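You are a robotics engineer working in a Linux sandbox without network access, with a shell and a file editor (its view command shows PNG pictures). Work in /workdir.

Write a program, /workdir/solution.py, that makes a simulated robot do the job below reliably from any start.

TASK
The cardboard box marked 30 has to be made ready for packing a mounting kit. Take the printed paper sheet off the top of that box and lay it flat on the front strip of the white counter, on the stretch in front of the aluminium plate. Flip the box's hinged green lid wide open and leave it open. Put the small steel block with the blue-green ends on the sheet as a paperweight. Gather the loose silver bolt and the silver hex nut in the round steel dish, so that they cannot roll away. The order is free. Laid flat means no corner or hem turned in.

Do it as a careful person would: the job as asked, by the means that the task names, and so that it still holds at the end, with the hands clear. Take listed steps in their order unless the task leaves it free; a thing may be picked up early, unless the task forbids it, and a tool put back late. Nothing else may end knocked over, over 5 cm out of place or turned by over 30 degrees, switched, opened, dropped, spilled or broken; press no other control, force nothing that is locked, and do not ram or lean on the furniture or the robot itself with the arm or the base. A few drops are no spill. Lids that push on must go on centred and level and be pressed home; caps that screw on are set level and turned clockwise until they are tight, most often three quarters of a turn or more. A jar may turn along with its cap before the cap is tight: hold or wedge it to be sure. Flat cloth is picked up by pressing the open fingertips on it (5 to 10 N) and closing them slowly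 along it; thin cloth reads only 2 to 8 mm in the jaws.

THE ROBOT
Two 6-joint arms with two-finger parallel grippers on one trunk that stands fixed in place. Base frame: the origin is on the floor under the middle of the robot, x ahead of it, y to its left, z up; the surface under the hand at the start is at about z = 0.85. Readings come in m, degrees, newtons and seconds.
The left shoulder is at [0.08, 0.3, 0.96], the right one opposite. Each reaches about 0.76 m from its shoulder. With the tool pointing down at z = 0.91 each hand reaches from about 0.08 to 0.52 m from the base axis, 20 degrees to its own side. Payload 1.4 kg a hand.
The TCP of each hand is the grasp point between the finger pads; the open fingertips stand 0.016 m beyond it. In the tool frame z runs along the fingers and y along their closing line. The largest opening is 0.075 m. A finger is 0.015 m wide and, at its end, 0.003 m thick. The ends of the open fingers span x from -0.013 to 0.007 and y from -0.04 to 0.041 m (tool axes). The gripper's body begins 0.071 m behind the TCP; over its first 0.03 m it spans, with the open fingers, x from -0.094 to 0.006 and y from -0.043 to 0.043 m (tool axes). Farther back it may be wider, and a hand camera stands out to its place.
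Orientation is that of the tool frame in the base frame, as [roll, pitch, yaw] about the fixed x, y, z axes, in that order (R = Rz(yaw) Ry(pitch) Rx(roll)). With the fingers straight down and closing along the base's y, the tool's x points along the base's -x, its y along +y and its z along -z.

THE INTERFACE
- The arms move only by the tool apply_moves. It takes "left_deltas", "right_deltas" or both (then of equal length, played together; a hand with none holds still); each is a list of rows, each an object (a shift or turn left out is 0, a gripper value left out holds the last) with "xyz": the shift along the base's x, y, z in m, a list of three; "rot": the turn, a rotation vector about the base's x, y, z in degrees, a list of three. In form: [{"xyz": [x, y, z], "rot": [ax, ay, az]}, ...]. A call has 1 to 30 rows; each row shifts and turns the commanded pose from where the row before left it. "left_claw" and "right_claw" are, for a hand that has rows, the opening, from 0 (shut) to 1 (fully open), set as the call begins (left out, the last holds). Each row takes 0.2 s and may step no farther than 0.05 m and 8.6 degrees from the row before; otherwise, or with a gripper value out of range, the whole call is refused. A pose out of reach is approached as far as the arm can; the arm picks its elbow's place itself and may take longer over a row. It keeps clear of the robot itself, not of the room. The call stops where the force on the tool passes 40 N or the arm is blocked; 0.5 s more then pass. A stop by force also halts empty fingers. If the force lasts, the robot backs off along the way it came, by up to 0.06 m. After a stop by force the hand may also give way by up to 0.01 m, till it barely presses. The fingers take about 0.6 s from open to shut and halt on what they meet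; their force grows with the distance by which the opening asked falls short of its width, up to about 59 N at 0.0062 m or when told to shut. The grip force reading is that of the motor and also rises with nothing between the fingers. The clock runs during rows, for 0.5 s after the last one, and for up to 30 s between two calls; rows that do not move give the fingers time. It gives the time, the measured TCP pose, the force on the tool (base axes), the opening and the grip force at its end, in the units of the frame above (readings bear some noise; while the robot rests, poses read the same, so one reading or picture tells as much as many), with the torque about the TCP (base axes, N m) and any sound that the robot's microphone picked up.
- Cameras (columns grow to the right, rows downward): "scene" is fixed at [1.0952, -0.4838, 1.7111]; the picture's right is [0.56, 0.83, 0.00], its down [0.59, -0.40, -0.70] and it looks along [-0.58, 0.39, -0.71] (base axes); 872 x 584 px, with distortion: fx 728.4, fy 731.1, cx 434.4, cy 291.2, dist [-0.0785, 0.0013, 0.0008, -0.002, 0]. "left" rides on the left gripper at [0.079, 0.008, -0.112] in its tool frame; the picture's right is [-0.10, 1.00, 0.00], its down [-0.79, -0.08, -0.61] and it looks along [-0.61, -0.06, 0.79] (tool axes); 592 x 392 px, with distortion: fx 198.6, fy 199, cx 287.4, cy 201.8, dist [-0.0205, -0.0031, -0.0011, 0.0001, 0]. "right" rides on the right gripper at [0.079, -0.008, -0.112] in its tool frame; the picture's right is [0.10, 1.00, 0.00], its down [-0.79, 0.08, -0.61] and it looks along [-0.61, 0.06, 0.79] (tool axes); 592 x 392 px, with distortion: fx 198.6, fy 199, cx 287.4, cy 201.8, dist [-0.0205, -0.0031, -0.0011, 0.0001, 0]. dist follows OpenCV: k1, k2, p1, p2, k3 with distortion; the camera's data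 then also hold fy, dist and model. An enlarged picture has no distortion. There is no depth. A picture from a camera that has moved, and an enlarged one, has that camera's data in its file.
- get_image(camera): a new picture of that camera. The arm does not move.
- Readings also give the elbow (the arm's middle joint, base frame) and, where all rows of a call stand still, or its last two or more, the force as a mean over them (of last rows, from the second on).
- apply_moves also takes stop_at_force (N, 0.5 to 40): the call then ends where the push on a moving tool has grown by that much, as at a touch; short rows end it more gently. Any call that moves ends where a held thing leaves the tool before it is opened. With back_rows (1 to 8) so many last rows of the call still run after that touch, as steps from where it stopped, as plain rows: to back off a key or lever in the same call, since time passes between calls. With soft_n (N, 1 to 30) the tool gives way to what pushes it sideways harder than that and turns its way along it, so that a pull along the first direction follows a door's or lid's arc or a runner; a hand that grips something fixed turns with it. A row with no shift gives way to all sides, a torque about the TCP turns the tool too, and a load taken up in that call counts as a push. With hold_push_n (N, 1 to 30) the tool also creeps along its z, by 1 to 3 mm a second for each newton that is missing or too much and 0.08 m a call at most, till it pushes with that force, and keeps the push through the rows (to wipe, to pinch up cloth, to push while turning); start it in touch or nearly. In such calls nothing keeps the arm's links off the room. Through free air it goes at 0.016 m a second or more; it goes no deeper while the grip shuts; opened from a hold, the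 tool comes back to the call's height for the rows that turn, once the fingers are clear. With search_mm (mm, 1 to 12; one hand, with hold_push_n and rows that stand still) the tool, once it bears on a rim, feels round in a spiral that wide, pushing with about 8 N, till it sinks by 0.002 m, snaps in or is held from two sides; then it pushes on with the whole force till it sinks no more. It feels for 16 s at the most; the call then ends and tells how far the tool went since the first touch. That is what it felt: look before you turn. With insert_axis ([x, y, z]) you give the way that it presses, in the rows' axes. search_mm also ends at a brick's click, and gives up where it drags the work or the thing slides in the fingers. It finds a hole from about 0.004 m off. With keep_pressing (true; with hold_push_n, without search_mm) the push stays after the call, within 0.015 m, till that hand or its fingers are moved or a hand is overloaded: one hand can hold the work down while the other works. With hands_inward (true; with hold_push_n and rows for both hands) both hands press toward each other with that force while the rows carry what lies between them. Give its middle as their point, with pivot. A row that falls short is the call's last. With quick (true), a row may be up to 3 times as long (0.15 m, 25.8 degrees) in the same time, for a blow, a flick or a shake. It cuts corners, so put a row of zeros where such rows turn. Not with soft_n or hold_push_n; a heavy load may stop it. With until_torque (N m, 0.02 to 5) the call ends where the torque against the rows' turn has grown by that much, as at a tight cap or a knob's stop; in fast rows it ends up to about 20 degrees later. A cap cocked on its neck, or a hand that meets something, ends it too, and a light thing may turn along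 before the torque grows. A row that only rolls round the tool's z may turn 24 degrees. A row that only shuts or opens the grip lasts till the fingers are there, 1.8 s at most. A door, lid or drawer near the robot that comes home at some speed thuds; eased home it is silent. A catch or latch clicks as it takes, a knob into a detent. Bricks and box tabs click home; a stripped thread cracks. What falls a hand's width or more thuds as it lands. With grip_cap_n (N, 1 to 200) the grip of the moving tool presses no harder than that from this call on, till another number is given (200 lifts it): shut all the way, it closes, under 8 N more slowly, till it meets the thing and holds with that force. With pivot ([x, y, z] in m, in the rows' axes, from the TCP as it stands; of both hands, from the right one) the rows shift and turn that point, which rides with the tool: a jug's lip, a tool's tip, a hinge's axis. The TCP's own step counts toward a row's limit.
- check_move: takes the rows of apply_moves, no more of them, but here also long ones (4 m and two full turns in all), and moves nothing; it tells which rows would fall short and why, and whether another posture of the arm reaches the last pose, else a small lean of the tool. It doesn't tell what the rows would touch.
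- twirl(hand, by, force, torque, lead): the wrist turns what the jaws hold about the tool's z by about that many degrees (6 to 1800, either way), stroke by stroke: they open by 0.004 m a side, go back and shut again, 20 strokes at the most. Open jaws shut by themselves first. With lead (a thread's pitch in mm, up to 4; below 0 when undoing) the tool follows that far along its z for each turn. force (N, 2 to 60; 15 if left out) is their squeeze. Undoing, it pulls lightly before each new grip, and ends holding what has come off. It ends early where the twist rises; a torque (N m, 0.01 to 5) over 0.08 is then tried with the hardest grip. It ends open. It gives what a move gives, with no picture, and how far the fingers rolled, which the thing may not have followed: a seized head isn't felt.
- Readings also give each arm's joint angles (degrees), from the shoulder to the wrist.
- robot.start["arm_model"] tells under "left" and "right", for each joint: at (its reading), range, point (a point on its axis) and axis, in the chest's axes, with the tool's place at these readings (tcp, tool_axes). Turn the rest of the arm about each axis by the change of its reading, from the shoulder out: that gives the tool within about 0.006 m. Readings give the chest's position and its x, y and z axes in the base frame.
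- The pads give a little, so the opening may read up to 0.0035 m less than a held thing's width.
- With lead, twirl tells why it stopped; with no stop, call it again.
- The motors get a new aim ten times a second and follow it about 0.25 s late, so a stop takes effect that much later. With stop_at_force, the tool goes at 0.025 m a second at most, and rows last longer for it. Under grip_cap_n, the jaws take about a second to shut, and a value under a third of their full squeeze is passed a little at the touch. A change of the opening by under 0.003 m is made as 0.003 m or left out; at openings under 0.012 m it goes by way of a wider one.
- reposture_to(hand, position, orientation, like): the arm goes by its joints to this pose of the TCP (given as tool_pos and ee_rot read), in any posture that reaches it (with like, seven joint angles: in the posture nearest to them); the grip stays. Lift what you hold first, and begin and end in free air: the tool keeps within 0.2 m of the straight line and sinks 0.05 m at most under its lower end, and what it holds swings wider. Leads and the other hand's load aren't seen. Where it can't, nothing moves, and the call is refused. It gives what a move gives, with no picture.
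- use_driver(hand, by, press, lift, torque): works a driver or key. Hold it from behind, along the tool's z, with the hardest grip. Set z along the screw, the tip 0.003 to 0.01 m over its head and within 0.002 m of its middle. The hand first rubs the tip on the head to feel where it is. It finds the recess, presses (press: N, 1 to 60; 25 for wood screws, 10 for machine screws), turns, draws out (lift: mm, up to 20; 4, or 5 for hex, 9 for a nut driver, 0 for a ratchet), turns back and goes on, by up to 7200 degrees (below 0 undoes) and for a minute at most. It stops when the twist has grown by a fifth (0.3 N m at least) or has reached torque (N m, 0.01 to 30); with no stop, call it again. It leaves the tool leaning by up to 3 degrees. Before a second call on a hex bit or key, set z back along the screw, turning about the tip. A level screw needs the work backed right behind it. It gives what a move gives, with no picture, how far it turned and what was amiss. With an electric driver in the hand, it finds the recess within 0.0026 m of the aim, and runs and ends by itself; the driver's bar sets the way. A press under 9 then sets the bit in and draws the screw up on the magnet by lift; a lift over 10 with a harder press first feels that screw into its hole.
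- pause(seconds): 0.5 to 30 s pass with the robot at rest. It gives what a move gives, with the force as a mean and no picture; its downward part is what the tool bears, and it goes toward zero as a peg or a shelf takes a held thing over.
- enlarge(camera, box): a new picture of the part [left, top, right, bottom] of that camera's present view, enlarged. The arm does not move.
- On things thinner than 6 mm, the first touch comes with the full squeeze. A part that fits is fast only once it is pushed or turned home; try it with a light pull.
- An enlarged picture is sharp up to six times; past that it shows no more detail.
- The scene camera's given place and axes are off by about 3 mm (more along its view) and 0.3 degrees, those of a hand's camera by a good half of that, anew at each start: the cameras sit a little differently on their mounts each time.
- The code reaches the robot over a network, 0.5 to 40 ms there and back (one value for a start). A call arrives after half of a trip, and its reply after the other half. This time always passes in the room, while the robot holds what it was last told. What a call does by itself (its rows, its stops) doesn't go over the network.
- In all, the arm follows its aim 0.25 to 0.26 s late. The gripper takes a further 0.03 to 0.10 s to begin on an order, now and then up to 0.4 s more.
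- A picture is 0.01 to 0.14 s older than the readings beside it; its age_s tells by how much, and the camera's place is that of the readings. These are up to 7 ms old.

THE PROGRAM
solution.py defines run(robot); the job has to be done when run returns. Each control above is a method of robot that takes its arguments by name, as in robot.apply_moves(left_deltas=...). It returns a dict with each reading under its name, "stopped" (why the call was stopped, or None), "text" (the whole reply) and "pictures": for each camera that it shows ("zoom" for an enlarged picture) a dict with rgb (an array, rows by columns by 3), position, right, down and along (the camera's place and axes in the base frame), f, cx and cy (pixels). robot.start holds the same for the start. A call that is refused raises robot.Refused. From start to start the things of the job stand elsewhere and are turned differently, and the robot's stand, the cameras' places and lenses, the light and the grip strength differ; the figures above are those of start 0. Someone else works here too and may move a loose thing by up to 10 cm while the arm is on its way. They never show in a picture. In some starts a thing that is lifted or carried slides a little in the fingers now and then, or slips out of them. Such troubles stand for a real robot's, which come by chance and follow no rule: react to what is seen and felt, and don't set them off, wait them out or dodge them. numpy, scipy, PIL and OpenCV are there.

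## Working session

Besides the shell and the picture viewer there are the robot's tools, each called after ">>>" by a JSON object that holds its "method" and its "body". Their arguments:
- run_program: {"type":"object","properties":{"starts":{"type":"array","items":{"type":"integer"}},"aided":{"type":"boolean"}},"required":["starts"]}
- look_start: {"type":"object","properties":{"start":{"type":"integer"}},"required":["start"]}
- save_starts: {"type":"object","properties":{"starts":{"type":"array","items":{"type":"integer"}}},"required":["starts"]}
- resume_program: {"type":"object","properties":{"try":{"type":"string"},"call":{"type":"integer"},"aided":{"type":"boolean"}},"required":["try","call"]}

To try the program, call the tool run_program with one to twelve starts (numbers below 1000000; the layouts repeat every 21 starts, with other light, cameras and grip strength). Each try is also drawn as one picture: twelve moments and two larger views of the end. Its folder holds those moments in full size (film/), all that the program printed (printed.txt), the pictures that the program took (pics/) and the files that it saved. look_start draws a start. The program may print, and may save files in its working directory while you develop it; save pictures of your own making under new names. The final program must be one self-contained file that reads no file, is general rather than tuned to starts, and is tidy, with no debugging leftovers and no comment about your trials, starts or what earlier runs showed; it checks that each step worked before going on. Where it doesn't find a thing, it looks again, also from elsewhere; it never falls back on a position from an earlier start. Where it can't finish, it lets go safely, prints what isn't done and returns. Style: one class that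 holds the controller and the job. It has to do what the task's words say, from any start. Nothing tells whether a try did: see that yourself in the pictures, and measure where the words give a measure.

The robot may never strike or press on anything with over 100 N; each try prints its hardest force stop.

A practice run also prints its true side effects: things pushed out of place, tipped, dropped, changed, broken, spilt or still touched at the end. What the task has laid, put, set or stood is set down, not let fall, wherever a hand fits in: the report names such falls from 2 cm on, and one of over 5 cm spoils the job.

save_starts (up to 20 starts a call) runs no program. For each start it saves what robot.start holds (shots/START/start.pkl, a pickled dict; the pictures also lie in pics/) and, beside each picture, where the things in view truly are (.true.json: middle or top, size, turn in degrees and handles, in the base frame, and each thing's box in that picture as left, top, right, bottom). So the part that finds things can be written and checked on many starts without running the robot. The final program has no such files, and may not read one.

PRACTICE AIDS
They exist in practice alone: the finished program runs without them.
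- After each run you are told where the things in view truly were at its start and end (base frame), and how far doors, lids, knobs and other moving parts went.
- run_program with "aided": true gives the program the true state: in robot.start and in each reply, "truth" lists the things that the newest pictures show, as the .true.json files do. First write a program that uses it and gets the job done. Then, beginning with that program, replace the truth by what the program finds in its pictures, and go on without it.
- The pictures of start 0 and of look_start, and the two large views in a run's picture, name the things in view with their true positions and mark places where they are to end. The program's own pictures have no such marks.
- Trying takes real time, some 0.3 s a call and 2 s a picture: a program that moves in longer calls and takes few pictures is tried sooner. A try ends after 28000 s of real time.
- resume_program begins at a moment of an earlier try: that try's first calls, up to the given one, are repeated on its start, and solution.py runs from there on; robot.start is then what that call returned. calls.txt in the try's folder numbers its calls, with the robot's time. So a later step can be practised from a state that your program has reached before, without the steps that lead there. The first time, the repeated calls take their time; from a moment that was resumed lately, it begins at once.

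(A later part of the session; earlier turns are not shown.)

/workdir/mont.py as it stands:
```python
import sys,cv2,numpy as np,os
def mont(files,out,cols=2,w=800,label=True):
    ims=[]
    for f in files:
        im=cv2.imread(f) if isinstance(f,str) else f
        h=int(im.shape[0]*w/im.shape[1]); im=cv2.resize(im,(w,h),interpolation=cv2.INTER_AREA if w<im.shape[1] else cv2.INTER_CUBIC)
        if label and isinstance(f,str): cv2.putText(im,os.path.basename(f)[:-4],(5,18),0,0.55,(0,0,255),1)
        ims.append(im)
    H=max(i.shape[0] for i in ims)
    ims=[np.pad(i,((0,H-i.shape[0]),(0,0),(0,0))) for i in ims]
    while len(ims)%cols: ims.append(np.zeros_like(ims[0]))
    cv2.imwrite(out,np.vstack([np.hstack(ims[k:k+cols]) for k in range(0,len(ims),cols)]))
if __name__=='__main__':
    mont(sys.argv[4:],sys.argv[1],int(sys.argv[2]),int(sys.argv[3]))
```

View /workdir/tmp/a.png

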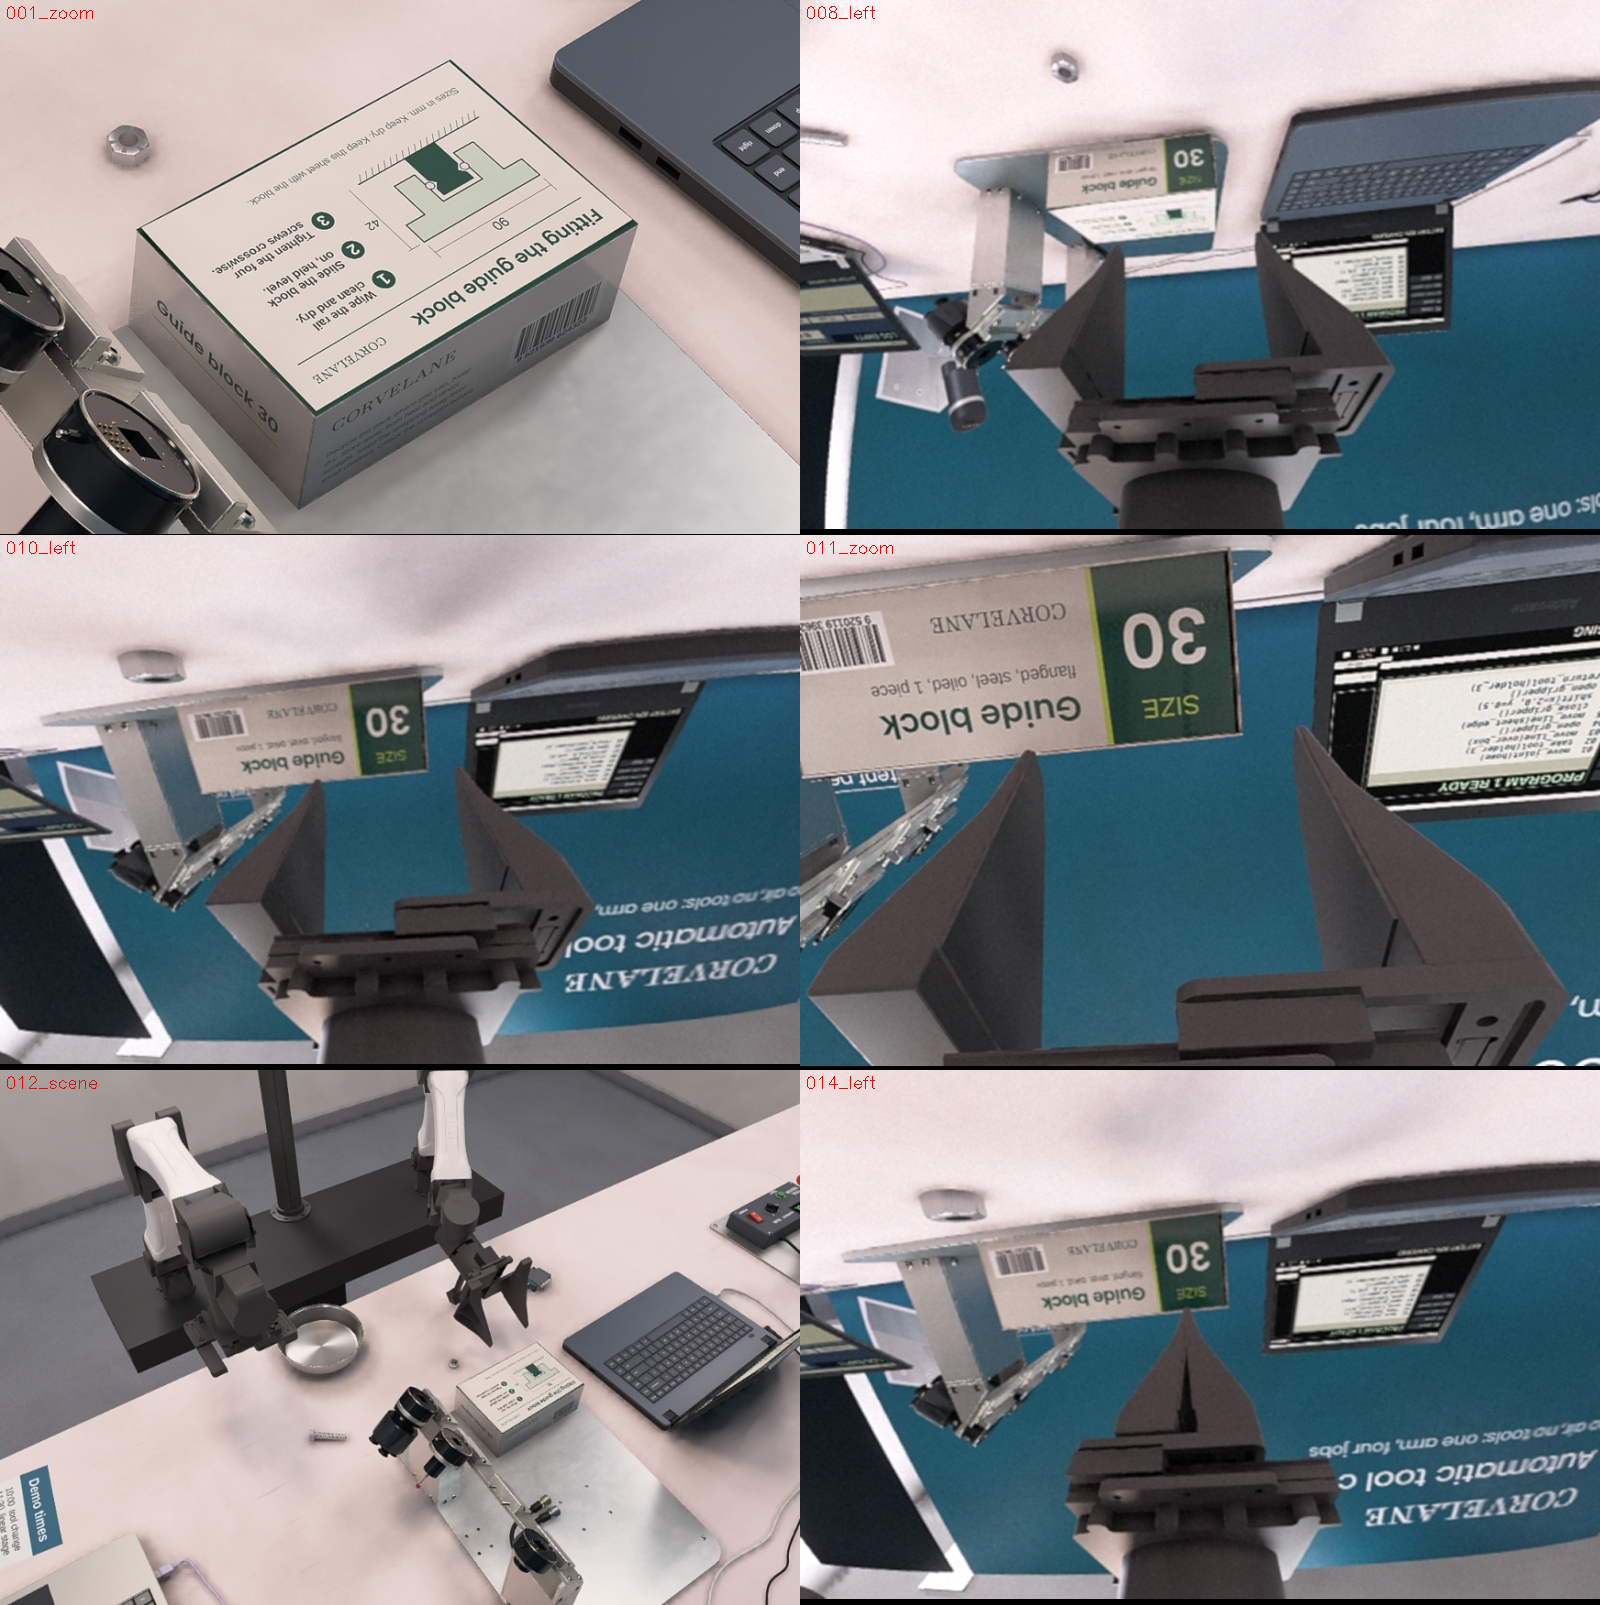

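```bash
cd /workdir
cat > lib.py <<'EOF'
import numpy as np, cv2
from scipy.spatial.transform import Rotation as Rot
np.set_printoptions(precision=4, suppress=True, linewidth=160)
J = [0, 1, 3, 4, 5, 6]
def rodr(v):
    return cv2.Rodrigues(np.asarray(v, float))[0]
def rvec(R):
    return Rot.from_matrix(R).as_rotvec()
def tool_R(yaw=0, pitch=0, roll=0):
    """fingers lean `pitch` from straight down toward azimuth `yaw`; then rolled about the tool z"""
    R0 = np.diag([-1., 1, -1])
    return rodr([0, 0, np.radians(yaw)]) @ rodr([0, -np.radians(pitch), 0]) @ R0 @ rodr([0, 0, np.radians(roll)])
class Kin:
    def __init__(s, m, chest):
        s.at = np.radians(np.array(m['at'])[J]); s.rng = np.radians(np.array(m['range'])[J])
        s.pt = np.array(m['point'])[J] + chest; s.ax = np.array(m['axis'])[J]
        s.ax /= np.linalg.norm(s.ax, axis=1)[:, None]
        s.tcp = np.array(m['tcp']) + chest
        u, _, vt = np.linalg.svd(np.array(m['tool_axes']).T); s.R = u @ vt
    def fk(s, q, full=False):
        R = np.eye(3); t = np.zeros(3); P = []; A = []
        for i in range(6):
            P.append(R @ s.pt[i] + t); A.append(R @ s.ax[i])
            r = rodr(s.ax[i] * (q[i] - s.at[i]))
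            t = t + R @ (s.pt[i] - r @ s.pt[i]); R = R @ r
        p = R @ s.tcp + t
        return (p, R @ s.R, np.array(P), np.array(A)) if full else (p, R @ s.R)
    def ik(s, p, R, q0=None, margin=3):
        q = np.array(s.at if q0 is None else q0); lo = s.rng[:, 0] + np.radians(margin); hi = s.rng[:, 1] - np.radians(margin)
        for it in range(60):
            pp, RR, P, A = s.fk(q, True)
            e = np.r_[p - pp, 0.2 * cv2.Rodrigues(R @ RR.T)[0].ravel()]
            if np.linalg.norm(e) < 2e-4: return q, 0.
            Jm = np.vstack([np.cross(A, pp - P).T, 0.2 * A.T])
            dq = Jm.T @ np.linalg.solve(Jm @ Jm.T + 1e-4 * np.eye(6), e)
            q = np.clip(q + dq * min(1, 0.4 / np.abs(dq).max()), lo, hi)
        return q, np.linalg.norm(e)
class Dev:
    def __init__(s, robot, model=None):
        s.r = robot; s.st = dict(robot.start); s.n = 0
        import pickle
        m = s.st.get('arm_model') or pickle.load(open('/workdir/shots/0/start.pkl', 'rb'))['arm_model']
        s.kin = {h: Kin(m[h], np.array([0, 0, 0.96])) for h in ('left', 'right')}
        if 'left_tool_pos' not in s.st: s.call('pause', seconds=0.5)
    def call(s, name, **k):
        r = getattr(s.r, name)(**k); s.st.update(r); s.n += 1; return r
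    def pose(s, h):
        return np.array(s.st[h + '_tool_pos']), Rot.from_euler('xyz', s.st[h + '_ee_rot'], degrees=True).as_matrix()
    def q(s, h): return np.radians(np.array(s.st[h + '_joint angles'])[J])
    def show(s, h, tag=''):
        t = s.st
        print(f"[{s.n}] {tag} t={t['clock']} {h[0]} p={t[h+'_tool_pos']} F={t[h+'_contact_force']} op={t[h+'_opening']} g={t[h+'_finger_force']} q={np.degrees(s.q(h)).round(0)} stop={t['stopped']}", [l for l in t['text'].split('\n') if not l.startswith(('left', 'right', 'chest', 'clock'))] or '')
    def rows(s, h, rows, claw=None, **k):
        for i in range(0, len(rows), 30):
            a = {h + '_deltas': rows[i:i + 30]}
            if claw is not None: a[h + '_claw'] = float(claw)
            r = s.call('apply_moves', **a, **k)
            if r['stopped']: break
        return r
    def path(s, h, poses, step=0.03, turn=6, **k):
        p, R = s.pose(h); rows = []
        for p1, R1 in poses:
            if R1 is None: R1 = R
            d = np.array(p1) - p; w = np.degrees(rvec(R1 @ R.T))
            n = int(max(1, np.ceil(np.linalg.norm(d) / step), np.ceil(np.linalg.norm(w) / turn)))
            rows += [{'xyz': (d / n).tolist(), 'rot': (w / n).tolist()}] * n
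            p, R = np.array(p1), R1
        return s.rows(h, rows, **k)
    def line(s, h, p, R=None, **k): return s.path(h, [(p, R)], **k)
    def shift(s, h, d, step=0.03, **k):
        d = np.array(d, float); n = int(max(1, np.ceil(np.linalg.norm(d) / step)))
        return s.rows(h, [{'xyz': (d / n).tolist()}] * n, **k)
    def joint(s, h, p, R, **k):
        K = s.kin[h]; q0 = s.q(h); q1, e = K.ik(np.array(p), R)
        if e: print('IK FAIL', h, p, e, np.degrees(q1))
        n = int(np.abs(np.degrees(q1 - q0)).max() / 5) + 1
        return s.path(h, [K.fk(q0 + (q1 - q0) * (i + 1) / n) for i in range(n - 1)] + [(p, R)], step=0.045, turn=8, **k)
    def grip(s, h, c, n=4, **k): return s.rows(h, [{}] * n, claw=c, **k)
    def pic(s, c): return s.call('get_image', camera=c)['pictures'][c]
    def zoom(s, c, P, half):
        if not hasattr(s, 'scene') and c == 'scene': s.scene = s.pic('scene')
        cam = s.scene if c == 'scene' else s.pic(c)
        u, v = project(cam, P); k = half * cam['f'] / np.linalg.norm(np.array(P) - cam['position'])
        H, W = cam['rgb'].shape[:2]; k = min(k, H / 2); u = np.clip(u, 1.5 * k, W - 1.5 * k); v = np.clip(v, k, H - k)
        return s.call('enlarge', camera=c, box=[int(max(0, u - 1.5 * k)), int(v - k), int(min(W, u + 1.5 * k)), int(v + k)])['pictures']['zoom']
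    def truth(s, name):
        for t in s.st.get('truth', []):
            if t['name'] == name: return t
    def tell(s, tag=''):
        a = s.truth('printed paper sheet'); b = s.truth('white cardboard box lid'); c = s.truth('white cardboard box')
        print('   T', tag, a and ('sheet', a['own_corners'], a['top_z'], a['lies_open']), b and ('lid', b['now'], b['pivot'], b['axis']), c and ('box', c['centre'], c['yaw'], c['tilt']))
def project(cam, P):
    d = np.asarray(P, float) - cam['position']
    x, y, z = d @ cam['right'], d @ cam['down'], d @ cam['along']; x = x / z; y = y / z
    if 'dist' in cam:
        k1, k2, p1, p2, k3 = cam['dist']; r2 = x * x + y * y; g = 1 + k1 * r2 + k2 * r2 ** 2 + k3 * r2 ** 3
        x, y = x * g + 2 * p1 * x * y + p2 * (r2 + 2 * x * x), y * g + p1 * (r2 + 2 * y * y) + 2 * p2 * x * y
    return np.stack([cam['f'] * x + cam['cx'], cam.get('fy', cam['f']) * y + cam['cy']], -1)
EOF
python3 - <<'EOF'
import sys; sys.path.insert(0,'/workdir')
from lib import *
import pickle
st=pickle.load(open('/workdir/shots/0/start.pkl','rb'))
K={h:Kin(st['arm_model'][h],np.array([0,0,.96])) for h in ('left','right')}
p,R=K['left'].fk(np.radians([30.7, 23.5, 118.3, -29.1, 118.8, 11.3])); print(p,Rot.from_matrix(R).as_euler('xyz',degrees=True))
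print(Rot.from_matrix(tool_R(0,70)).as_euler('xyz',degrees=True))
for P in [(0.62,0.045,0.93),(0.67,0.095,0.93),(0.67,-0.105,0.93),(0.70,0.095,0.93),(0.76,0.095,1.0)]:
  h='left' if P[1]>0 else 'right'
  for roll in (0,90,-90):
   for yaw in (0,-20*np.sign(P[1])):
    ok=[p for p in range(0,125,5) if K[h].ik(np.array(P),tool_R(yaw,p,roll))[1]==0]
    print(P,roll,yaw,ok[:1],ok[-1:])
EOF
```

```text
[0.5389 0.1    0.9205] [179.7063  70.2326 179.783 ]
[180.  70. 180.]
(0.62, 0.045, 0.93) 0 0 [45] [105]
(0.62, 0.045, 0.93) 0 -20.0 [40] [105]
(0.62, 0.045, 0.93) 90 0 [40] [105]
(0.62, 0.045, 0.93) 90 -20.0 [30] [100]
(0.62, 0.045, 0.93) -90 0 [30] [100]
(0.62, 0.045, 0.93) -90 -20.0 [30] [100]
(0.67, 0.095, 0.93) 0 0 [50] [105]
(0.67, 0.095, 0.93) 0 -20.0 [45] [105]
(0.67, 0.095, 0.93) 90 0 [45] [110]
(0.67, 0.095, 0.93) 90 -20.0 [35] [105]
(0.67, 0.095, 0.93) -90 0 [35] [105]
(0.67, 0.095, 0.93) -90 -20.0 [40] [105]
(0.67, -0.105, 0.93) 0 0 [50] [105]
(0.67, -0.105, 0.93) 0 20.0 [45] [105]
(0.67, -0.105, 0.93) 90 0 [35] [105]
(0.67, -0.105, 0.93) 90 20.0 [35] [105]
(0.67, -0.105, 0.93) -90 0 [40] [110]
(0.67, -0.105, 0.93) -90 20.0 [35] [105]
(0.7, 0.095, 0.93) 0 0 [55] [110]
(0.7, 0.095, 0.93) 0 -20.0 [55] [110]
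(0.7, 0.095, 0.93) 90 0 [50] [120]
(0.7, 0.095, 0.93) 90 -20.0 [45] [115]
(0.7, 0.095, 0.93) -90 0 [40] [110]
(0.7, 0.095, 0.93) -90 -20.0 [45] [115]
(0.76, 0.095, 1.0) 0 0 [80] [120]
(0.76, 0.095, 1.0) 0 -20.0 [75] [120]
(0.76, 0.095, 1.0) 90 0 [75] [110]
(0.76, 0.095, 1.0) 90 -20.0 [65] [120]
(0.76, 0.095, 1.0) -90 0 [65] [120]
(0.76, 0.095, 1.0) -90 -20.0 [70] [120]
```

```bash
cd /workdir; cat > solution.py <<'EOF'
import sys; sys.path.insert(0,'/workdir')
from lib import *
def grid(cam,p,R,axes,name):
    im=cam['rgb'][:,:,::-1].copy()
    im=(255*(im/255.)**0.6).astype(np.uint8)
    a,b=axes
    for i in range(-12,13):
        for ax,bx,rng in ((a,b,(-.16,.04)),(b,a,(-.12,.12))):
            v=i*0.02
            if ax==b and not -.16<=v<=.04: continue
            if ax==a and abs(v)>.12: continue
            u=[project(cam,p+R[:,ax]*v+R[:,bx]*t) for t in rng]
            cv2.line(im,tuple(int(x) for x in u[0]),tuple(int(x) for x in u[1]),(0,0,255) if i==0 else (0,200,0),1)
    cv2.imwrite(name,im)
def run(robot):
    d=Dev(robot); sc=robot.start['pictures']['scene']
    d.shift('left',[0,0,.1]); d.shift('right',[0,-.1,.1])
    P=np.array([0.48,0.2,1.05]); v=P-sc['position']; v/=np.linalg.norm(v)
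    z=np.array([1,0.,-0.3]); z-=v*(z@v); z/=np.linalg.norm(z)
    for nm,R in (('y',np.stack([np.cross(v,z),v,z],1)),('x',np.stack([v,np.cross(z,v),z],1))):
        print(d.kin['left'].ik(P,R))
        d.joint('left',P,R,claw=1); d.show('left')
        p,R=d.pose('left')
        grid(d.zoom('scene',p-0.06*R[:,2],0.13),p,R,(0,2) if nm=='y' else (1,2),f'g_{nm}.png')
    d.grip('left',0); p,R=d.pose('left')
    grid(d.zoom('scene',p-0.06*R[:,2],0.13),p,R,(1,2),f'g_s.png')
    d.grip('left',1)
    d.joint('left',[0.50,0.12,1.0],tool_R(-20,70,0))
    d.joint('left',[0.575,0.11,0.965],tool_R(-20,75,0)); d.show('left')
    d.zoom('left',[0.591,0.11,0.915],0.03)
    d.zoom('left',[0.591,0.045,0.915],0.03)
    d.zoom('scene',[0.591,-0.037,0.915],0.04)
    d.joint('left',[0.60,0.16,0.975],tool_R(-35,70,0)); d.show('left')
    d.zoom('left',[0.61,0.128,0.915],0.03)
EOF
```

```text
(no output)
```

>>> {"method": "run_program", "body": {"starts": [0]}}

```text
start 0: the program ran to its end; ended at 19 s after 20 calls; force stops 0; side effects: none; picture: runs/003_start0/film.png
truly, at the start (base frame, m): printed paper sheet middle [0.645, 0.045, 0.918], its own corners [[0.591, 0.128, 0.918], [0.592, -0.037, 0.92], [0.699, -0.037, 0.918], [0.698, 0.128, 0.919]], 100% lying open; counter front strip top [0.405, 0.07, 0.85], turned -90.0 degrees; white cardboard box lid middle [0.641, 0.045, 0.916], turned to -0.0 degrees (shut 0.0, open 165.0); small sample block middle [0.428, 0.288, 0.859], turned -81.0 degrees; bolt middle [0.521, -0.231, 0.859], turned 53.0 degrees; parts dish top [0.351, -0.146, 0.864], turned -12.0 degrees; nut middle [0.509, 0.024, 0.854], turned 159.0 degrees; steel parts dish middle [0.351, -0.146, 0.871], turned -12.0 degrees; dark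 laptop ctrl key middle [0.668, 0.31, 0.868], slid to -0.0 (shut 0.0, open 0.002); dark laptop alt key middle [0.668, 0.327, 0.868], slid to -0.0 (shut 0.0, open 0.002); dark laptop left key middle [0.669, 0.292, 0.868], slid to -0.0 (shut 0.0, open 0.002); dark laptop up key middle [0.67, 0.274, 0.868], slid to -0.0 (shut 0.0, open 0.002); dark laptop down key middle [0.67, 0.256, 0.868], slid to -0.0 (shut 0.0, open 0.002); dark laptop right key middle [0.671, 0.238, 0.868], slid to -0.0 (shut 0.0, open 0.002); dark laptop space key middle [0.665, 0.388, 0.868], slid to -0.0 (shut 0.0, open 0.002); dark laptop slash key middle [0.687, 0.306, 0.868], slid to -0.0 (shut 0.0, open 0.002)
truly, at the end (base frame, m): printed paper sheet middle [0.645, 0.045, 0.918], its own corners [[0.591, 0.128, 0.918], [0.592, -0.037, 0.92], [0.699, -0.037, 0.918], [0.698, 0.128, 0.919]], 100% lying open; counter front strip top [0.405, 0.07, 0.85], turned -90.0 degrees; white cardboard box lid middle [0.641, 0.045, 0.916], turned to -0.0 degrees (shut 0.0, open 165.0); small sample block middle [0.428, 0.288, 0.859], turned -81.0 degrees; bolt middle [0.521, -0.231, 0.859], turned 53.0 degrees; parts dish top [0.351, -0.146, 0.864], turned -12.0 degrees; nut middle [0.509, 0.024, 0.854], turned 159.0 degrees; dark laptop right key middle [0.671, 0.238, 0.868], slid to -0.0 (shut 0.0, open 0.002); large guide block middle [0.646, 0.045, 0.876], turned -88.0 degrees; white cardboard box middle [0.646, 0.045, 0.886], turned -90.0 degrees; dark laptop down key middle [0.67, 0.256, 0.868], slid to -0.0 (shut 0.0, open 0.002); dark laptop end key middle [0.69, 0.239, 0.868], slid to -0.0 (shut 0.0, open 0.002); dark laptop up key middle [0.67, 0.274, 0.868], slid to -0.0 (shut 0.0, open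 0.002); dark laptop pgdn key middle [0.708, 0.239, 0.868], slid to -0.0 (shut 0.0, open 0.002); dark laptop shift key middle [0.688, 0.272, 0.868], slid to -0.0 (shut 0.0, open 0.002); dark laptop left key middle [0.669, 0.292, 0.868], slid to -0.0 (shut 0.0, open 0.002)
truly, parts that move: white cardboard box lid turns from 0 (shut) to 165 (open) degrees: -0 at the start, -0 to -0 on the way, -0 at the end; dark laptop ctrl key slides from 0 (shut) to 2 (open) mm: -0 at the start, -0 to -0 on the way, -0 at the end; dark laptop alt key slides from 0 (shut) to 2 (open) mm: -0 at the start, -0 to -0 on the way, -0 at the end; dark laptop left key slides from 0 (shut) to 2 (open) mm: -0 at the start, -0 to -0 on the way, -0 at the end; dark laptop up key slides from 0 (shut) to 2 (open) mm: -0 at the start, -0 to -0 on the way, -0 at the end; dark laptop down key slides from 0 (shut) to 2 (open) mm: -0 at the start, -0 to -0 on the way, -0 at the end; dark laptop right key slides from 0 (shut) to 2 (open) mm: -0 at the start, -0 to -0 on the way, -0 at the end; dark laptop space key slides from 0 (shut) to 2 (open) mm: -0 at the start, -0 to -0 on the way, -0 at the end
(array([ 0.3426, -0.0793,  1.9447,  0.354 ,  2.082 ,  1.1123]), 0.0)
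[3]  t=6.1 l p=[0.4812, 0.2005, 1.053] F=[6.1, -1.7, 2.1] op=0.075 g=0.1 q=[ 20.  -4. 110.  22. 120.  63.] stop=None 
(array([ 0.4906,  0.0784,  1.7794,  0.4212,  2.1973, -0.3484]), 0.0)
[6]  t=10.1 l p=[0.4787, 0.1996, 1.0529] F=[-3.9, 3.0, -3.0] op=0.075 g=0.0 q=[ 28.   4. 102.  24. 125. -19.] stop=None 
[12]  t=17.5 l p=[0.5701, 0.112, 0.9658] F=[-6.7, 1.8, 0.1] op=0.0747 g=0.0 q=[ 20.  20. 116. -31.  90.   0.] stop=None 
[18]  t=19.3 l p=[0.6031, 0.1583, 0.9787] F=[-6.7, 0.5, -1.4] op=0.0747 g=0.0 q=[  8.  24. 103. -16.  65.  -9.] stop=None
```

```bash
cd /workdir; R=runs/003_start0; ls $R/pics | grep zoom.png; python3 mont.py tmp/a.png 2 800 $R/g_y.png $R/g_x.png $(ls $R/pics/*zoom.png | tail -4)
```

```text
006_zoom.png
008_zoom.png
011_zoom.png
017_zoom.png
019_zoom.png
020_zoom.png
023_zoom.png
```

View /workdir/tmp/a.png

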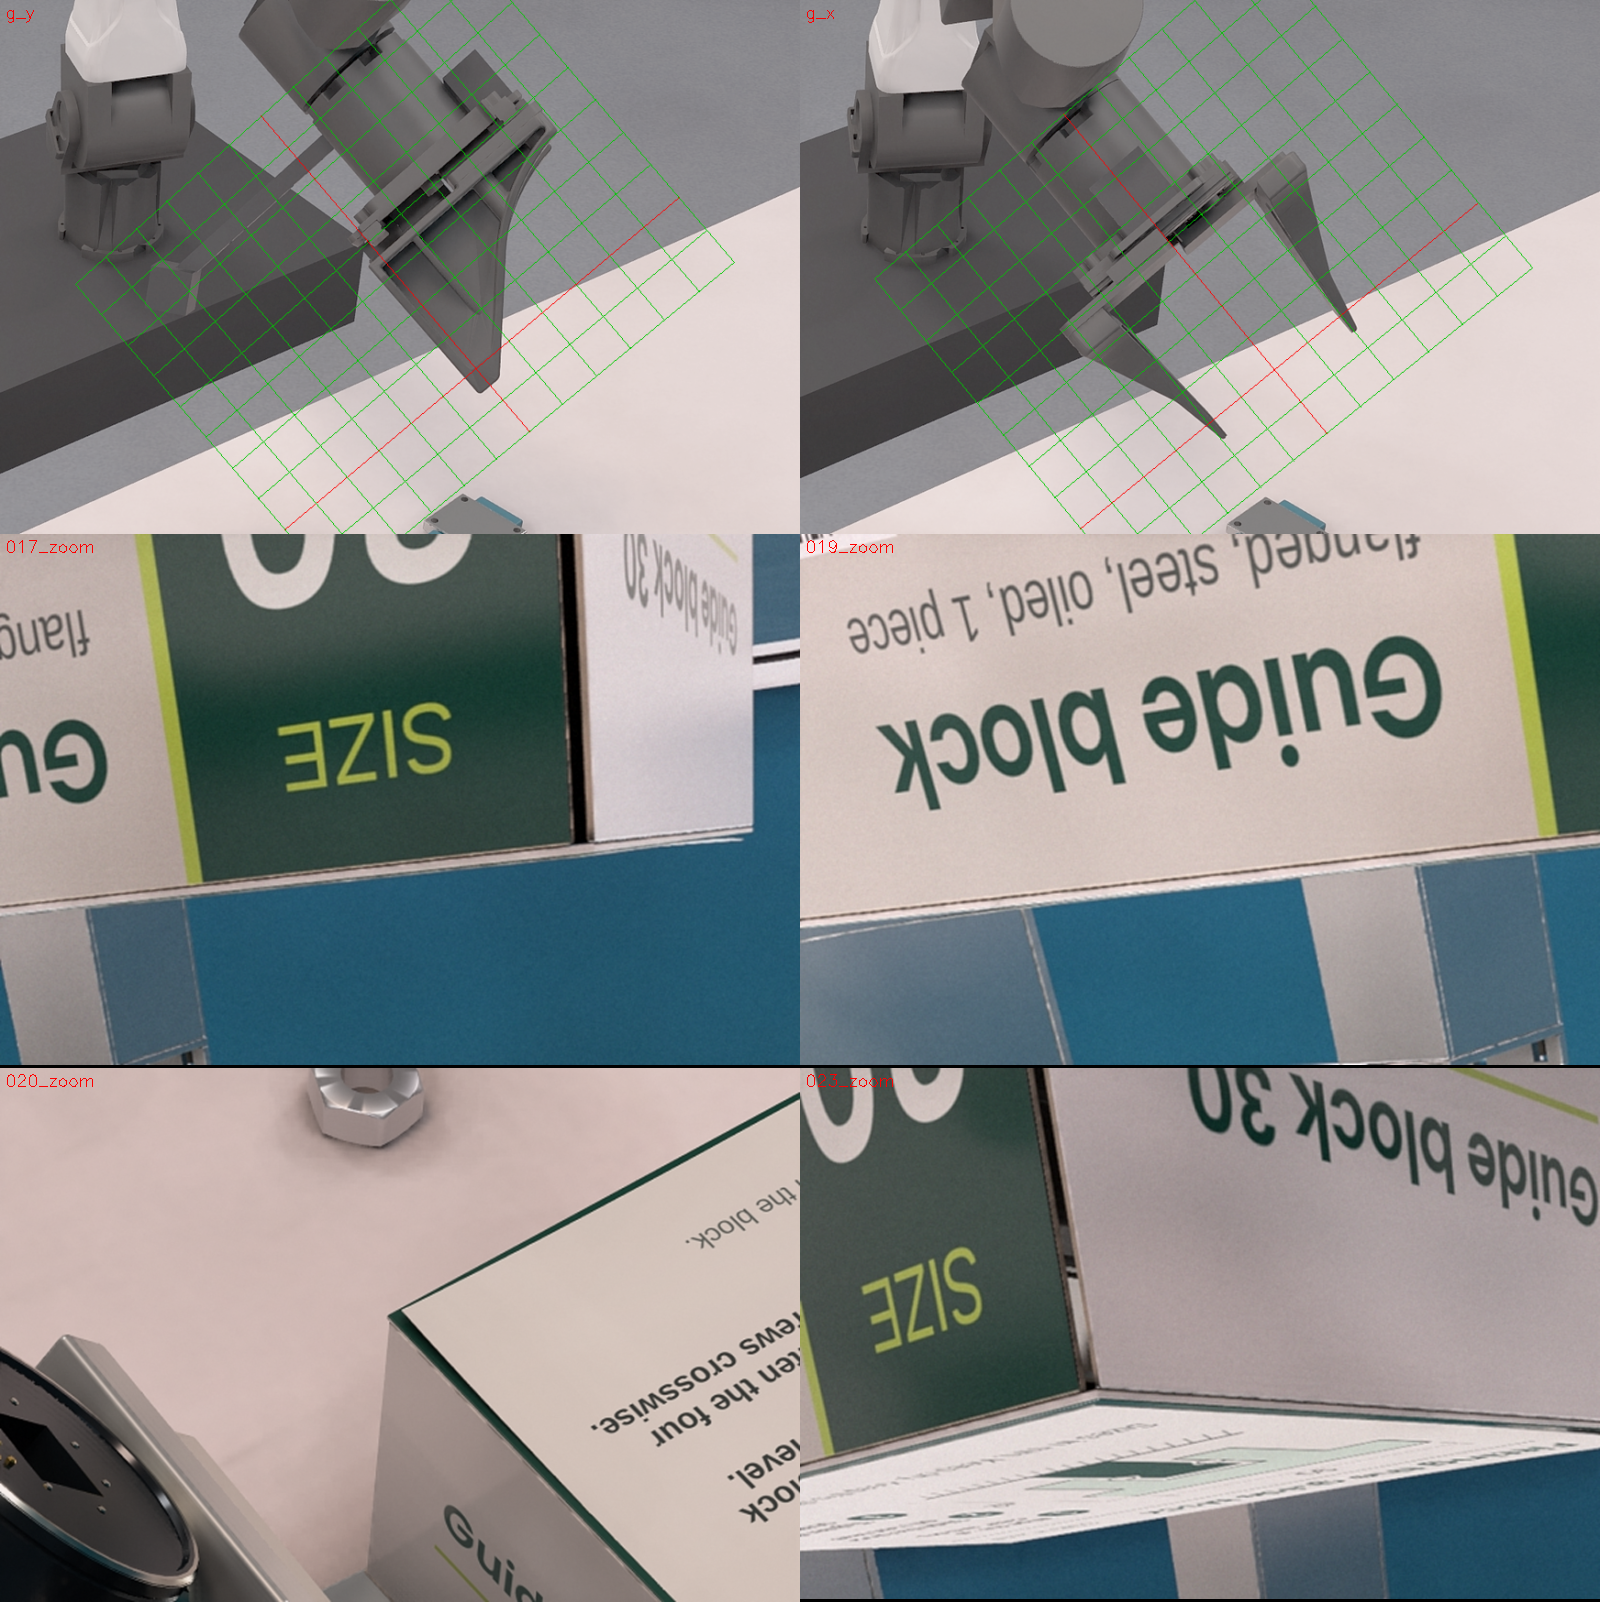

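```bash
cd /workdir
cat > solution.py <<'EOF'
import sys; sys.path.insert(0,'/workdir')
from lib import *
def run(robot):
    d=Dev(robot); h='left'
    d.shift('left',[0,0,.1]); d.shift('right',[0,-.1,.1])
    R=tool_R(-20,52,0)
    tip=np.array([0.63,0.045,0.945])
    d.joint(h,tip-0.016*R[:,2]+[-0.03,0,0.03],R,claw=0); d.show(h)
    d.line(h,tip-0.016*R[:,2],R); d.line(h,tip-0.016*R[:,2],R); d.show(h)
    d.zoom('scene',[0.61,0.045,0.92],0.07)
    for i in range(18):
        d.rows(h,[{'xyz':[0,0,-0.002]}]); d.show(h)
        if d.st['left_contact_force'][2]>7: break
    d.zoom('scene',[0.61,0.045,0.92],0.07); d.tell()
    d.pic('left')
    for i in range(3):
        d.shift(h,[-0.01,0,0],step=0.003); d.show(h)
        d.zoom('scene',[0.61,0.045,0.92],0.07); d.tell()
    d.shift(h,[0,0,0.04],step=0.01); d.show(h)
    d.zoom('scene',[0.61,0.045,0.92],0.07); d.tell()
    d.pic('left')
EOF
```

```text
(no output)
```

>>> {"method": "run_program", "body": {"starts": [0], "aided": true}}

```text
start 0: the program ran to its end; ended at 26 s after 36 calls; force stops 0; side effects: none; picture: runs/004_start0/film.png
truly, at the start (base frame, m): printed paper sheet middle [0.645, 0.045, 0.918], its own corners [[0.591, 0.128, 0.918], [0.592, -0.037, 0.92], [0.699, -0.037, 0.918], [0.698, 0.128, 0.919]], 100% lying open; counter front strip top [0.405, 0.07, 0.85], turned -90.0 degrees; white cardboard box lid middle [0.641, 0.045, 0.916], turned to -0.0 degrees (shut 0.0, open 165.0); small sample block middle [0.428, 0.288, 0.859], turned -81.0 degrees; bolt middle [0.521, -0.231, 0.859], turned 53.0 degrees; parts dish top [0.351, -0.146, 0.864], turned -12.0 degrees; nut middle [0.509, 0.024, 0.854], turned 159.0 degrees; steel parts dish middle [0.351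, -0.146, 0.871], turned -12.0 degrees; dark laptop ctrl key middle [0.668, 0.31, 0.868], slid to -0.0 (shut 0.0, open 0.002); dark laptop alt key middle [0.668, 0.327, 0.868], slid to -0.0 (shut 0.0, open 0.002); dark laptop left key middle [0.669, 0.292, 0.868], slid to -0.0 (shut 0.0, open 0.002); dark laptop up key middle [0.67, 0.274, 0.868], slid to -0.0 (shut 0.0, open 0.002); dark laptop down key middle [0.67, 0.256, 0.868], slid to -0.0 (shut 0.0, open 0.002); dark laptop right key middle [0.671, 0.238, 0.868], slid to -0.0 (shut 0.0, open 0.002); dark laptop space key middle [0.665, 0.388, 0.868], slid to -0.0 (shut 0.0, open 0.002); dark laptop slash key middle [0.687, 0.306, 0.868], slid to -0.0 (shut 0.0, open 0.002)
truly, at the end (base frame, m): printed paper sheet middle [0.654, 0.039, 0.918], its own corners [[0.598, 0.12, 0.918], [0.603, -0.045, 0.92], [0.71, -0.041, 0.918], [0.704, 0.124, 0.919]], 100% lying open; counter front strip top [0.405, 0.07, 0.85], turned -90.0 degrees; white cardboard box lid middle [0.641, 0.045, 0.916], turned to -0.0 degrees (shut 0.0, open 165.0); small sample block middle [0.428, 0.288, 0.859], turned -81.0 degrees; bolt middle [0.521, -0.231, 0.859], turned 53.0 degrees; parts dish top [0.351, -0.146, 0.864], turned -12.0 degrees; nut middle [0.509, 0.024, 0.854], turned 159.0 degrees; white cardboard box middle [0.646, 0.045, 0.886], turned -90.0 degrees; dark laptop right key middle [0.671, 0.238, 0.868], slid to -0.0 (shut 0.0, open 0.002); dark laptop end key middle [0.69, 0.239, 0.868], slid to -0.0 (shut 0.0, open 0.002); dark laptop down key middle [0.67, 0.256, 0.868], slid to -0.0 (shut 0.0, open 0.002); dark laptop pgdn key middle [0.708, 0.239, 0.868], slid to -0.0 (shut 0.0, open 0.002); dark laptop pgup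 key middle [0.727, 0.24, 0.868], slid to -0.0 (shut 0.0, open 0.002); brass round connector middle [0.799, -0.045, 0.863], turned 1.0 degrees; dark laptop up key middle [0.67, 0.274, 0.868], slid to -0.0 (shut 0.0, open 0.002); dark laptop shift key middle [0.688, 0.272, 0.868], slid to -0.0 (shut 0.0, open 0.002)
truly, parts that move: white cardboard box lid turns from 0 (shut) to 165 (open) degrees: -0 at the start, -0 to -0 on the way, -0 at the end; dark laptop ctrl key slides from 0 (shut) to 2 (open) mm: -0 at the start, -0 to -0 on the way, -0 at the end; dark laptop alt key slides from 0 (shut) to 2 (open) mm: -0 at the start, -0 to -0 on the way, -0 at the end; dark laptop left key slides from 0 (shut) to 2 (open) mm: -0 at the start, -0 to -0 on the way, -0 at the end; dark laptop up key slides from 0 (shut) to 2 (open) mm: -0 at the start, -0 to -0 on the way, -0 at the end; dark laptop down key slides from 0 (shut) to 2 (open) mm: -0 at the start, -0 to -0 on the way, -0 at the end; dark laptop right key slides from 0 (shut) to 2 (open) mm: -0 at the start, -0 to -0 on the way, -0 at the end; dark laptop space key slides from 0 (shut) to 2 (open) mm: -0 at the start, -0 to -0 on the way, -0 at the end
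p=0.0 g=40.6 q=[25. 43. 68. 16. 94.  3.] stop=None 
[18]  t=15.3 l p=[0.6217, 0.0492, 0.9386] F=[-0.7, 0.4, 1.4] op=0.0 g=40.8 q=[25. 43. 68. 16. 94.  3.] stop=None 
[19]  t=16.0 l p=[0.6221, 0.049, 0.9382] F=[-0.6, -0.3, 1.6] op=0.0 g=40.9 q=[25. 43. 68. 16. 94.  3.] stop=None 
[20]  t=16.8 l p=[0.6223, 0.0486, 0.9361] F=[-0.7, 0.2, 2.1] op=0.0 g=40.5 q=[25. 44. 68. 16. 94.  3.] stop=None 
[21]  t=17.5 l p=[0.6235, 0.0481, 0.9355] F=[-0.5, 0.3, 1.8] op=0.0 g=40.0 q=[25. 44. 69. 15. 94.  3.] stop=None 
[22]  t=18.2 l p=[0.6239, 0.0477, 0.9355] F=[0.0, -0.9, 2.3] op=0.0 g=40.2 q=[25. 44. 69. 14. 94.  3.] stop=None 
[23]  t=18.9 l p=[0.625, 0.0471, 0.9356] F=[1.0, -2.1, 2.2] op=0.0 g=40.6 q=[25. 44. 69. 13. 94.  3.] stop=None 
[24]  t=19.6 l p=[0.6254, 0.047, 0.9354] F=[-0.9, -0.8, 2.8] op=0.0 g=41.0 q=[25. 44. 69. 13. 94.  3.] stop=None 
[25]  t=20.3 l p=[0.627, 0.0465, 0.9351] F=[0.5, -0.4, 2.6] op=0.0 g=40.5 q=[25. 44. 70. 12. 94.  3.] stop=None 
   T  ('sheet', [[0.595, 0.125, 0.918], [0.598, -0.04, 0.92], [0.705, -0.038, 0.918], [0.702, 0.127, 0.919]], 0.92, 1.0) ('lid', -0.0, [0.701, 0.045, 0.918], [0.0, 1.0, 0.0]) ('box', [0.646, 0.045, 0.886], -90.0, 0)
[28]  t=21.6 l p=[0.625, 0.0444, 0.9353] F=[5.3, -1.5, 1.5] op=0.0 g=40.1 q=[25. 42. 73.  8. 94.  3.] stop=None 
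   T  ('sheet', [[0.599, 0.122, 0.918], [0.605, -0.043, 0.921], [0.712, -0.039, 0.918], [0.706, 0.126, 0.919]], 0.921, 1.0) ('lid', -0.0, [0.701, 0.046, 0.918], [0.0, 1.0, 0.0]) ('box', [0.646, 0.045, 0.886], -90.0, 0)
[30]  t=23.0 l p=[0.6157, 0.0458, 0.935] F=[5.1, -2.2, 4.4] op=0.0 g=40.6 q=[26. 40. 77.  7. 94.  3.] stop=None 
   T  ('sheet', [[0.599, 0.121, 0.918], [0.605, -0.044, 0.92], [0.712, -0.04, 0.918], [0.706, 0.125, 0.919]], 0.92, 1.0) ('lid', -0.0, [0.701, 0.046, 0.918], [0.0, 1.0, 0.0]) ('box', [0.646, 0.045, 0.886], -90.0, 0)
[32]  t=24.3 l p=[0.6046, 0.0451, 0.9348] F=[7.0, -1.5, 1.3] op=0.0 g=40.4 q=[26. 38. 80.  5. 95.  4.] stop=None 
   T  ('sheet', [[0.6, 0.118, 0.918], [0.609, -0.047, 0.918], [0.716, -0.041, 0.918], [0.707, 0.124, 0.919]], 0.919, 1.0) ('lid', -0.0, [0.701, 0.046, 0.918], [0.0, 1.0, 0.0]) ('box', [0.646, 0.045, 0.886], -90.0, 0)
[34]  t=25.8 l p=[0.5914, 0.0517, 0.9423] F=[-3.2, 1.2, -3.8] op=0.0 g=40.5 q=[26. 37. 76. 16. 95.  3.] stop=None 
   T  ('sheet', [[0.598, 0.12, 0.918], [0.603, -0.045, 0.92], [0.71, -0.041, 0.918], [0.704, 0.124, 0.919]], 0.92, 1.0) ('lid', -0.0, [0.701, 0.046, 0.918], [0.0, 1.0, 0.0]) ('box', [0.646, 0.045, 0.886], -90.0, 0)
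```

```bash
cd /workdir; R=runs/004_start0; head -16 $R/printed.txt | cut -c1-150;  python3 mont.py tmp/a.png 3 530 $(ls $R/pics/*zoom.png)
```

```text
[3]  t=5.8 l p=[0.5864, 0.0526, 0.9923] F=[1.9, -0.4, 0.1] op=0.0 g=40.4 q=[26. 34. 72. 23. 95.  4.] stop=None 
[5]  t=7.4 l p=[0.6191, 0.0486, 0.9558] F=[-4.1, 0.8, -0.4] op=0.0 g=40.3 q=[25. 43. 65. 20. 94.  3.] stop=None 
[8]  t=8.2 l p=[0.6194, 0.0485, 0.9559] F=[-3.1, 0.2, 0.8] op=0.0 g=40.6 q=[25. 43. 65. 20. 94.  3.] stop=None 
[9]  t=8.9 l p=[0.6209, 0.0479, 0.9572] F=[0.0, -0.9, 2.1] op=0.0 g=41.0 q=[25. 43. 65. 20. 94.  3.] stop=None 
[10]  t=9.6 l p=[0.6214, 0.0479, 0.956] F=[-0.1, -0.4, 1.9] op=0.0 g=40.4 q=[25. 43. 65. 19. 94.  3.] stop=None 
[11]  t=10.3 l p=[0.6205, 0.0482, 0.9524] F=[0.5, 0.4, 2.6] op=0.0 g=40.7 q=[25. 43. 66. 19. 94.  3.] stop=None 
[12]  t=11.0 l p=[0.621, 0.0484, 0.9513] F=[-0.1, -1.6, 1.6] op=0.0 g=40.1 q=[25. 43. 66. 18. 94.  3.] stop=None 
[13]  t=11.8 l p=[0.6212, 0.0481, 0.9502] F=[0.4, -0.4, 2.6] op=0.0 g=40.9 q=[25. 43. 66. 18. 94.  3.] stop=None 
[14]  t=12.5 l p=[0.6215, 0.0482, 0.9481] F=[0.5, -0.9, 1.8] op=0.0 g=40.8 q=[25. 43. 66. 18. 94.  3.] stop=None 
[15]  t=13.2 l p=[0.6212, 0.0489, 0.945] F=[-4.2, 0.8, 1.0] op=0.0 g=40.6 q=[25. 43. 67. 17. 94.  3.] stop=None 
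[16]  t=13.9 l p=[0.6217, 0.0489, 0.9442] F=[0.5, -1.9, 2.1] op=0.0 g=40.8 q=[25. 43. 67. 17. 94.  3.] stop=None 
[17]  t=14.6 l p=[0.6224, 0.0486, 0.9421] F=[4.2, -3.1, 2.4] op=0.0 g=40.6 q=[25. 43. 68. 16. 94.  3.] stop=None 
[18]  t=15.3 l p=[0.6217, 0.0492, 0.9386] F=[-0.7, 0.4, 1.4] op=0.0 g=40.8 q=[25. 43. 68. 16. 94.  3.] stop=None 
[19]  t=16.0 l p=[0.6221, 0.049, 0.9382] F=[-0.6, -0.3, 1.6] op=0.0 g=40.9 q=[25. 43. 68. 16. 94.  3.] stop=None 
[20]  t=16.8 l p=[0.6223, 0.0486, 0.9361] F=[-0.7, 0.2, 2.1] op=0.0 g=40.5 q=[25. 44. 68. 16. 94.  3.] stop=None 
[21]  t=17.5 l p=[0.6235, 0.0481, 0.9355] F=[-0.5, 0.3, 1.8] op=0.0 g=40.0 q=[25. 44. 69. 15. 94.  3.] stop=None 
```

View /workdir/tmp/a.png

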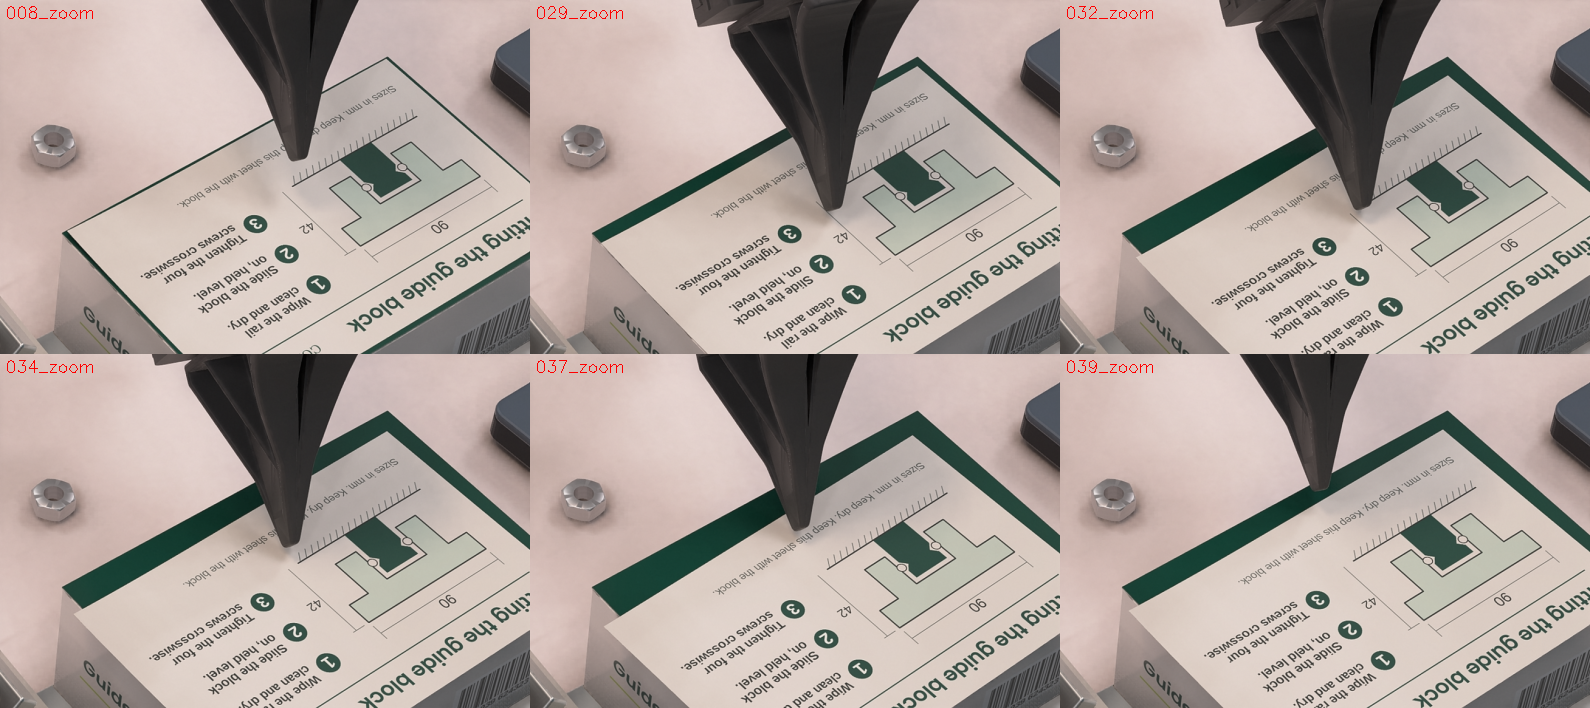

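```bash
cd /workdir; cat > solution.py <<'EOF'
import sys; sys.path.insert(0,'/workdir')
from lib import *
def run(robot):
    d=Dev(robot); h='left'
    d.shift('left',[0,0,.1]); d.shift('right',[0,-.1,.1])
    R=tool_R(-20,52,0)
    tip=np.array([0.64,0.045,0.945])
    P=tip-0.016*R[:,2]+[-0.03,0,0.03]
    d.joint(h,P,R,claw=0.8); cmd=P.copy()
    def sh(v,step=0.03,**k):
        d.shift(h,v,step=step,**k); cmd[:]+=v; p,RR=d.pose(h)
        print(d.n,'mv',v,'err',((p-cmd)*1000).round(1),'rot',np.degrees(rvec(RR@R.T)).round(1),'F',d.st['left_contact_force'],d.st['left_opening'])
    for v in ([0,0,0],[0,0,.04],[0,0,0],[0,0,-.04],[0,0,0],[0,0,.01],[0,0,-.01],[-.04,0,0],[0,0,0],[.04,0,0],[0,.04,0],[0,-.04,0],[.03,0,-.03]): sh(v)
    d.call('pause',seconds=3); sh([0,0,0])
    d.zoom('scene',[0.64,0.045,0.92],0.07)
    for i in range(5): sh([-0.002,0,-0.01],step=0.003)
    d.zoom('scene',[0.64,0.045,0.92],0.07); d.tell()
    for c in (0.65,0.5,0.35,0.2,0.0):
        d.grip(h,c); d.show(h)
        if c in (0.5,0.2,0): d.zoom('scene',[0.64,0.045,0.92],0.07); d.tell()
    d.pic('left')
    sh([0,0,0.08],step=0.01)
    d.zoom('scene',[0.64,0.045,0.93],0.08); d.tell()
    d.pic('left')
EOF
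```

```text
(no output)
```

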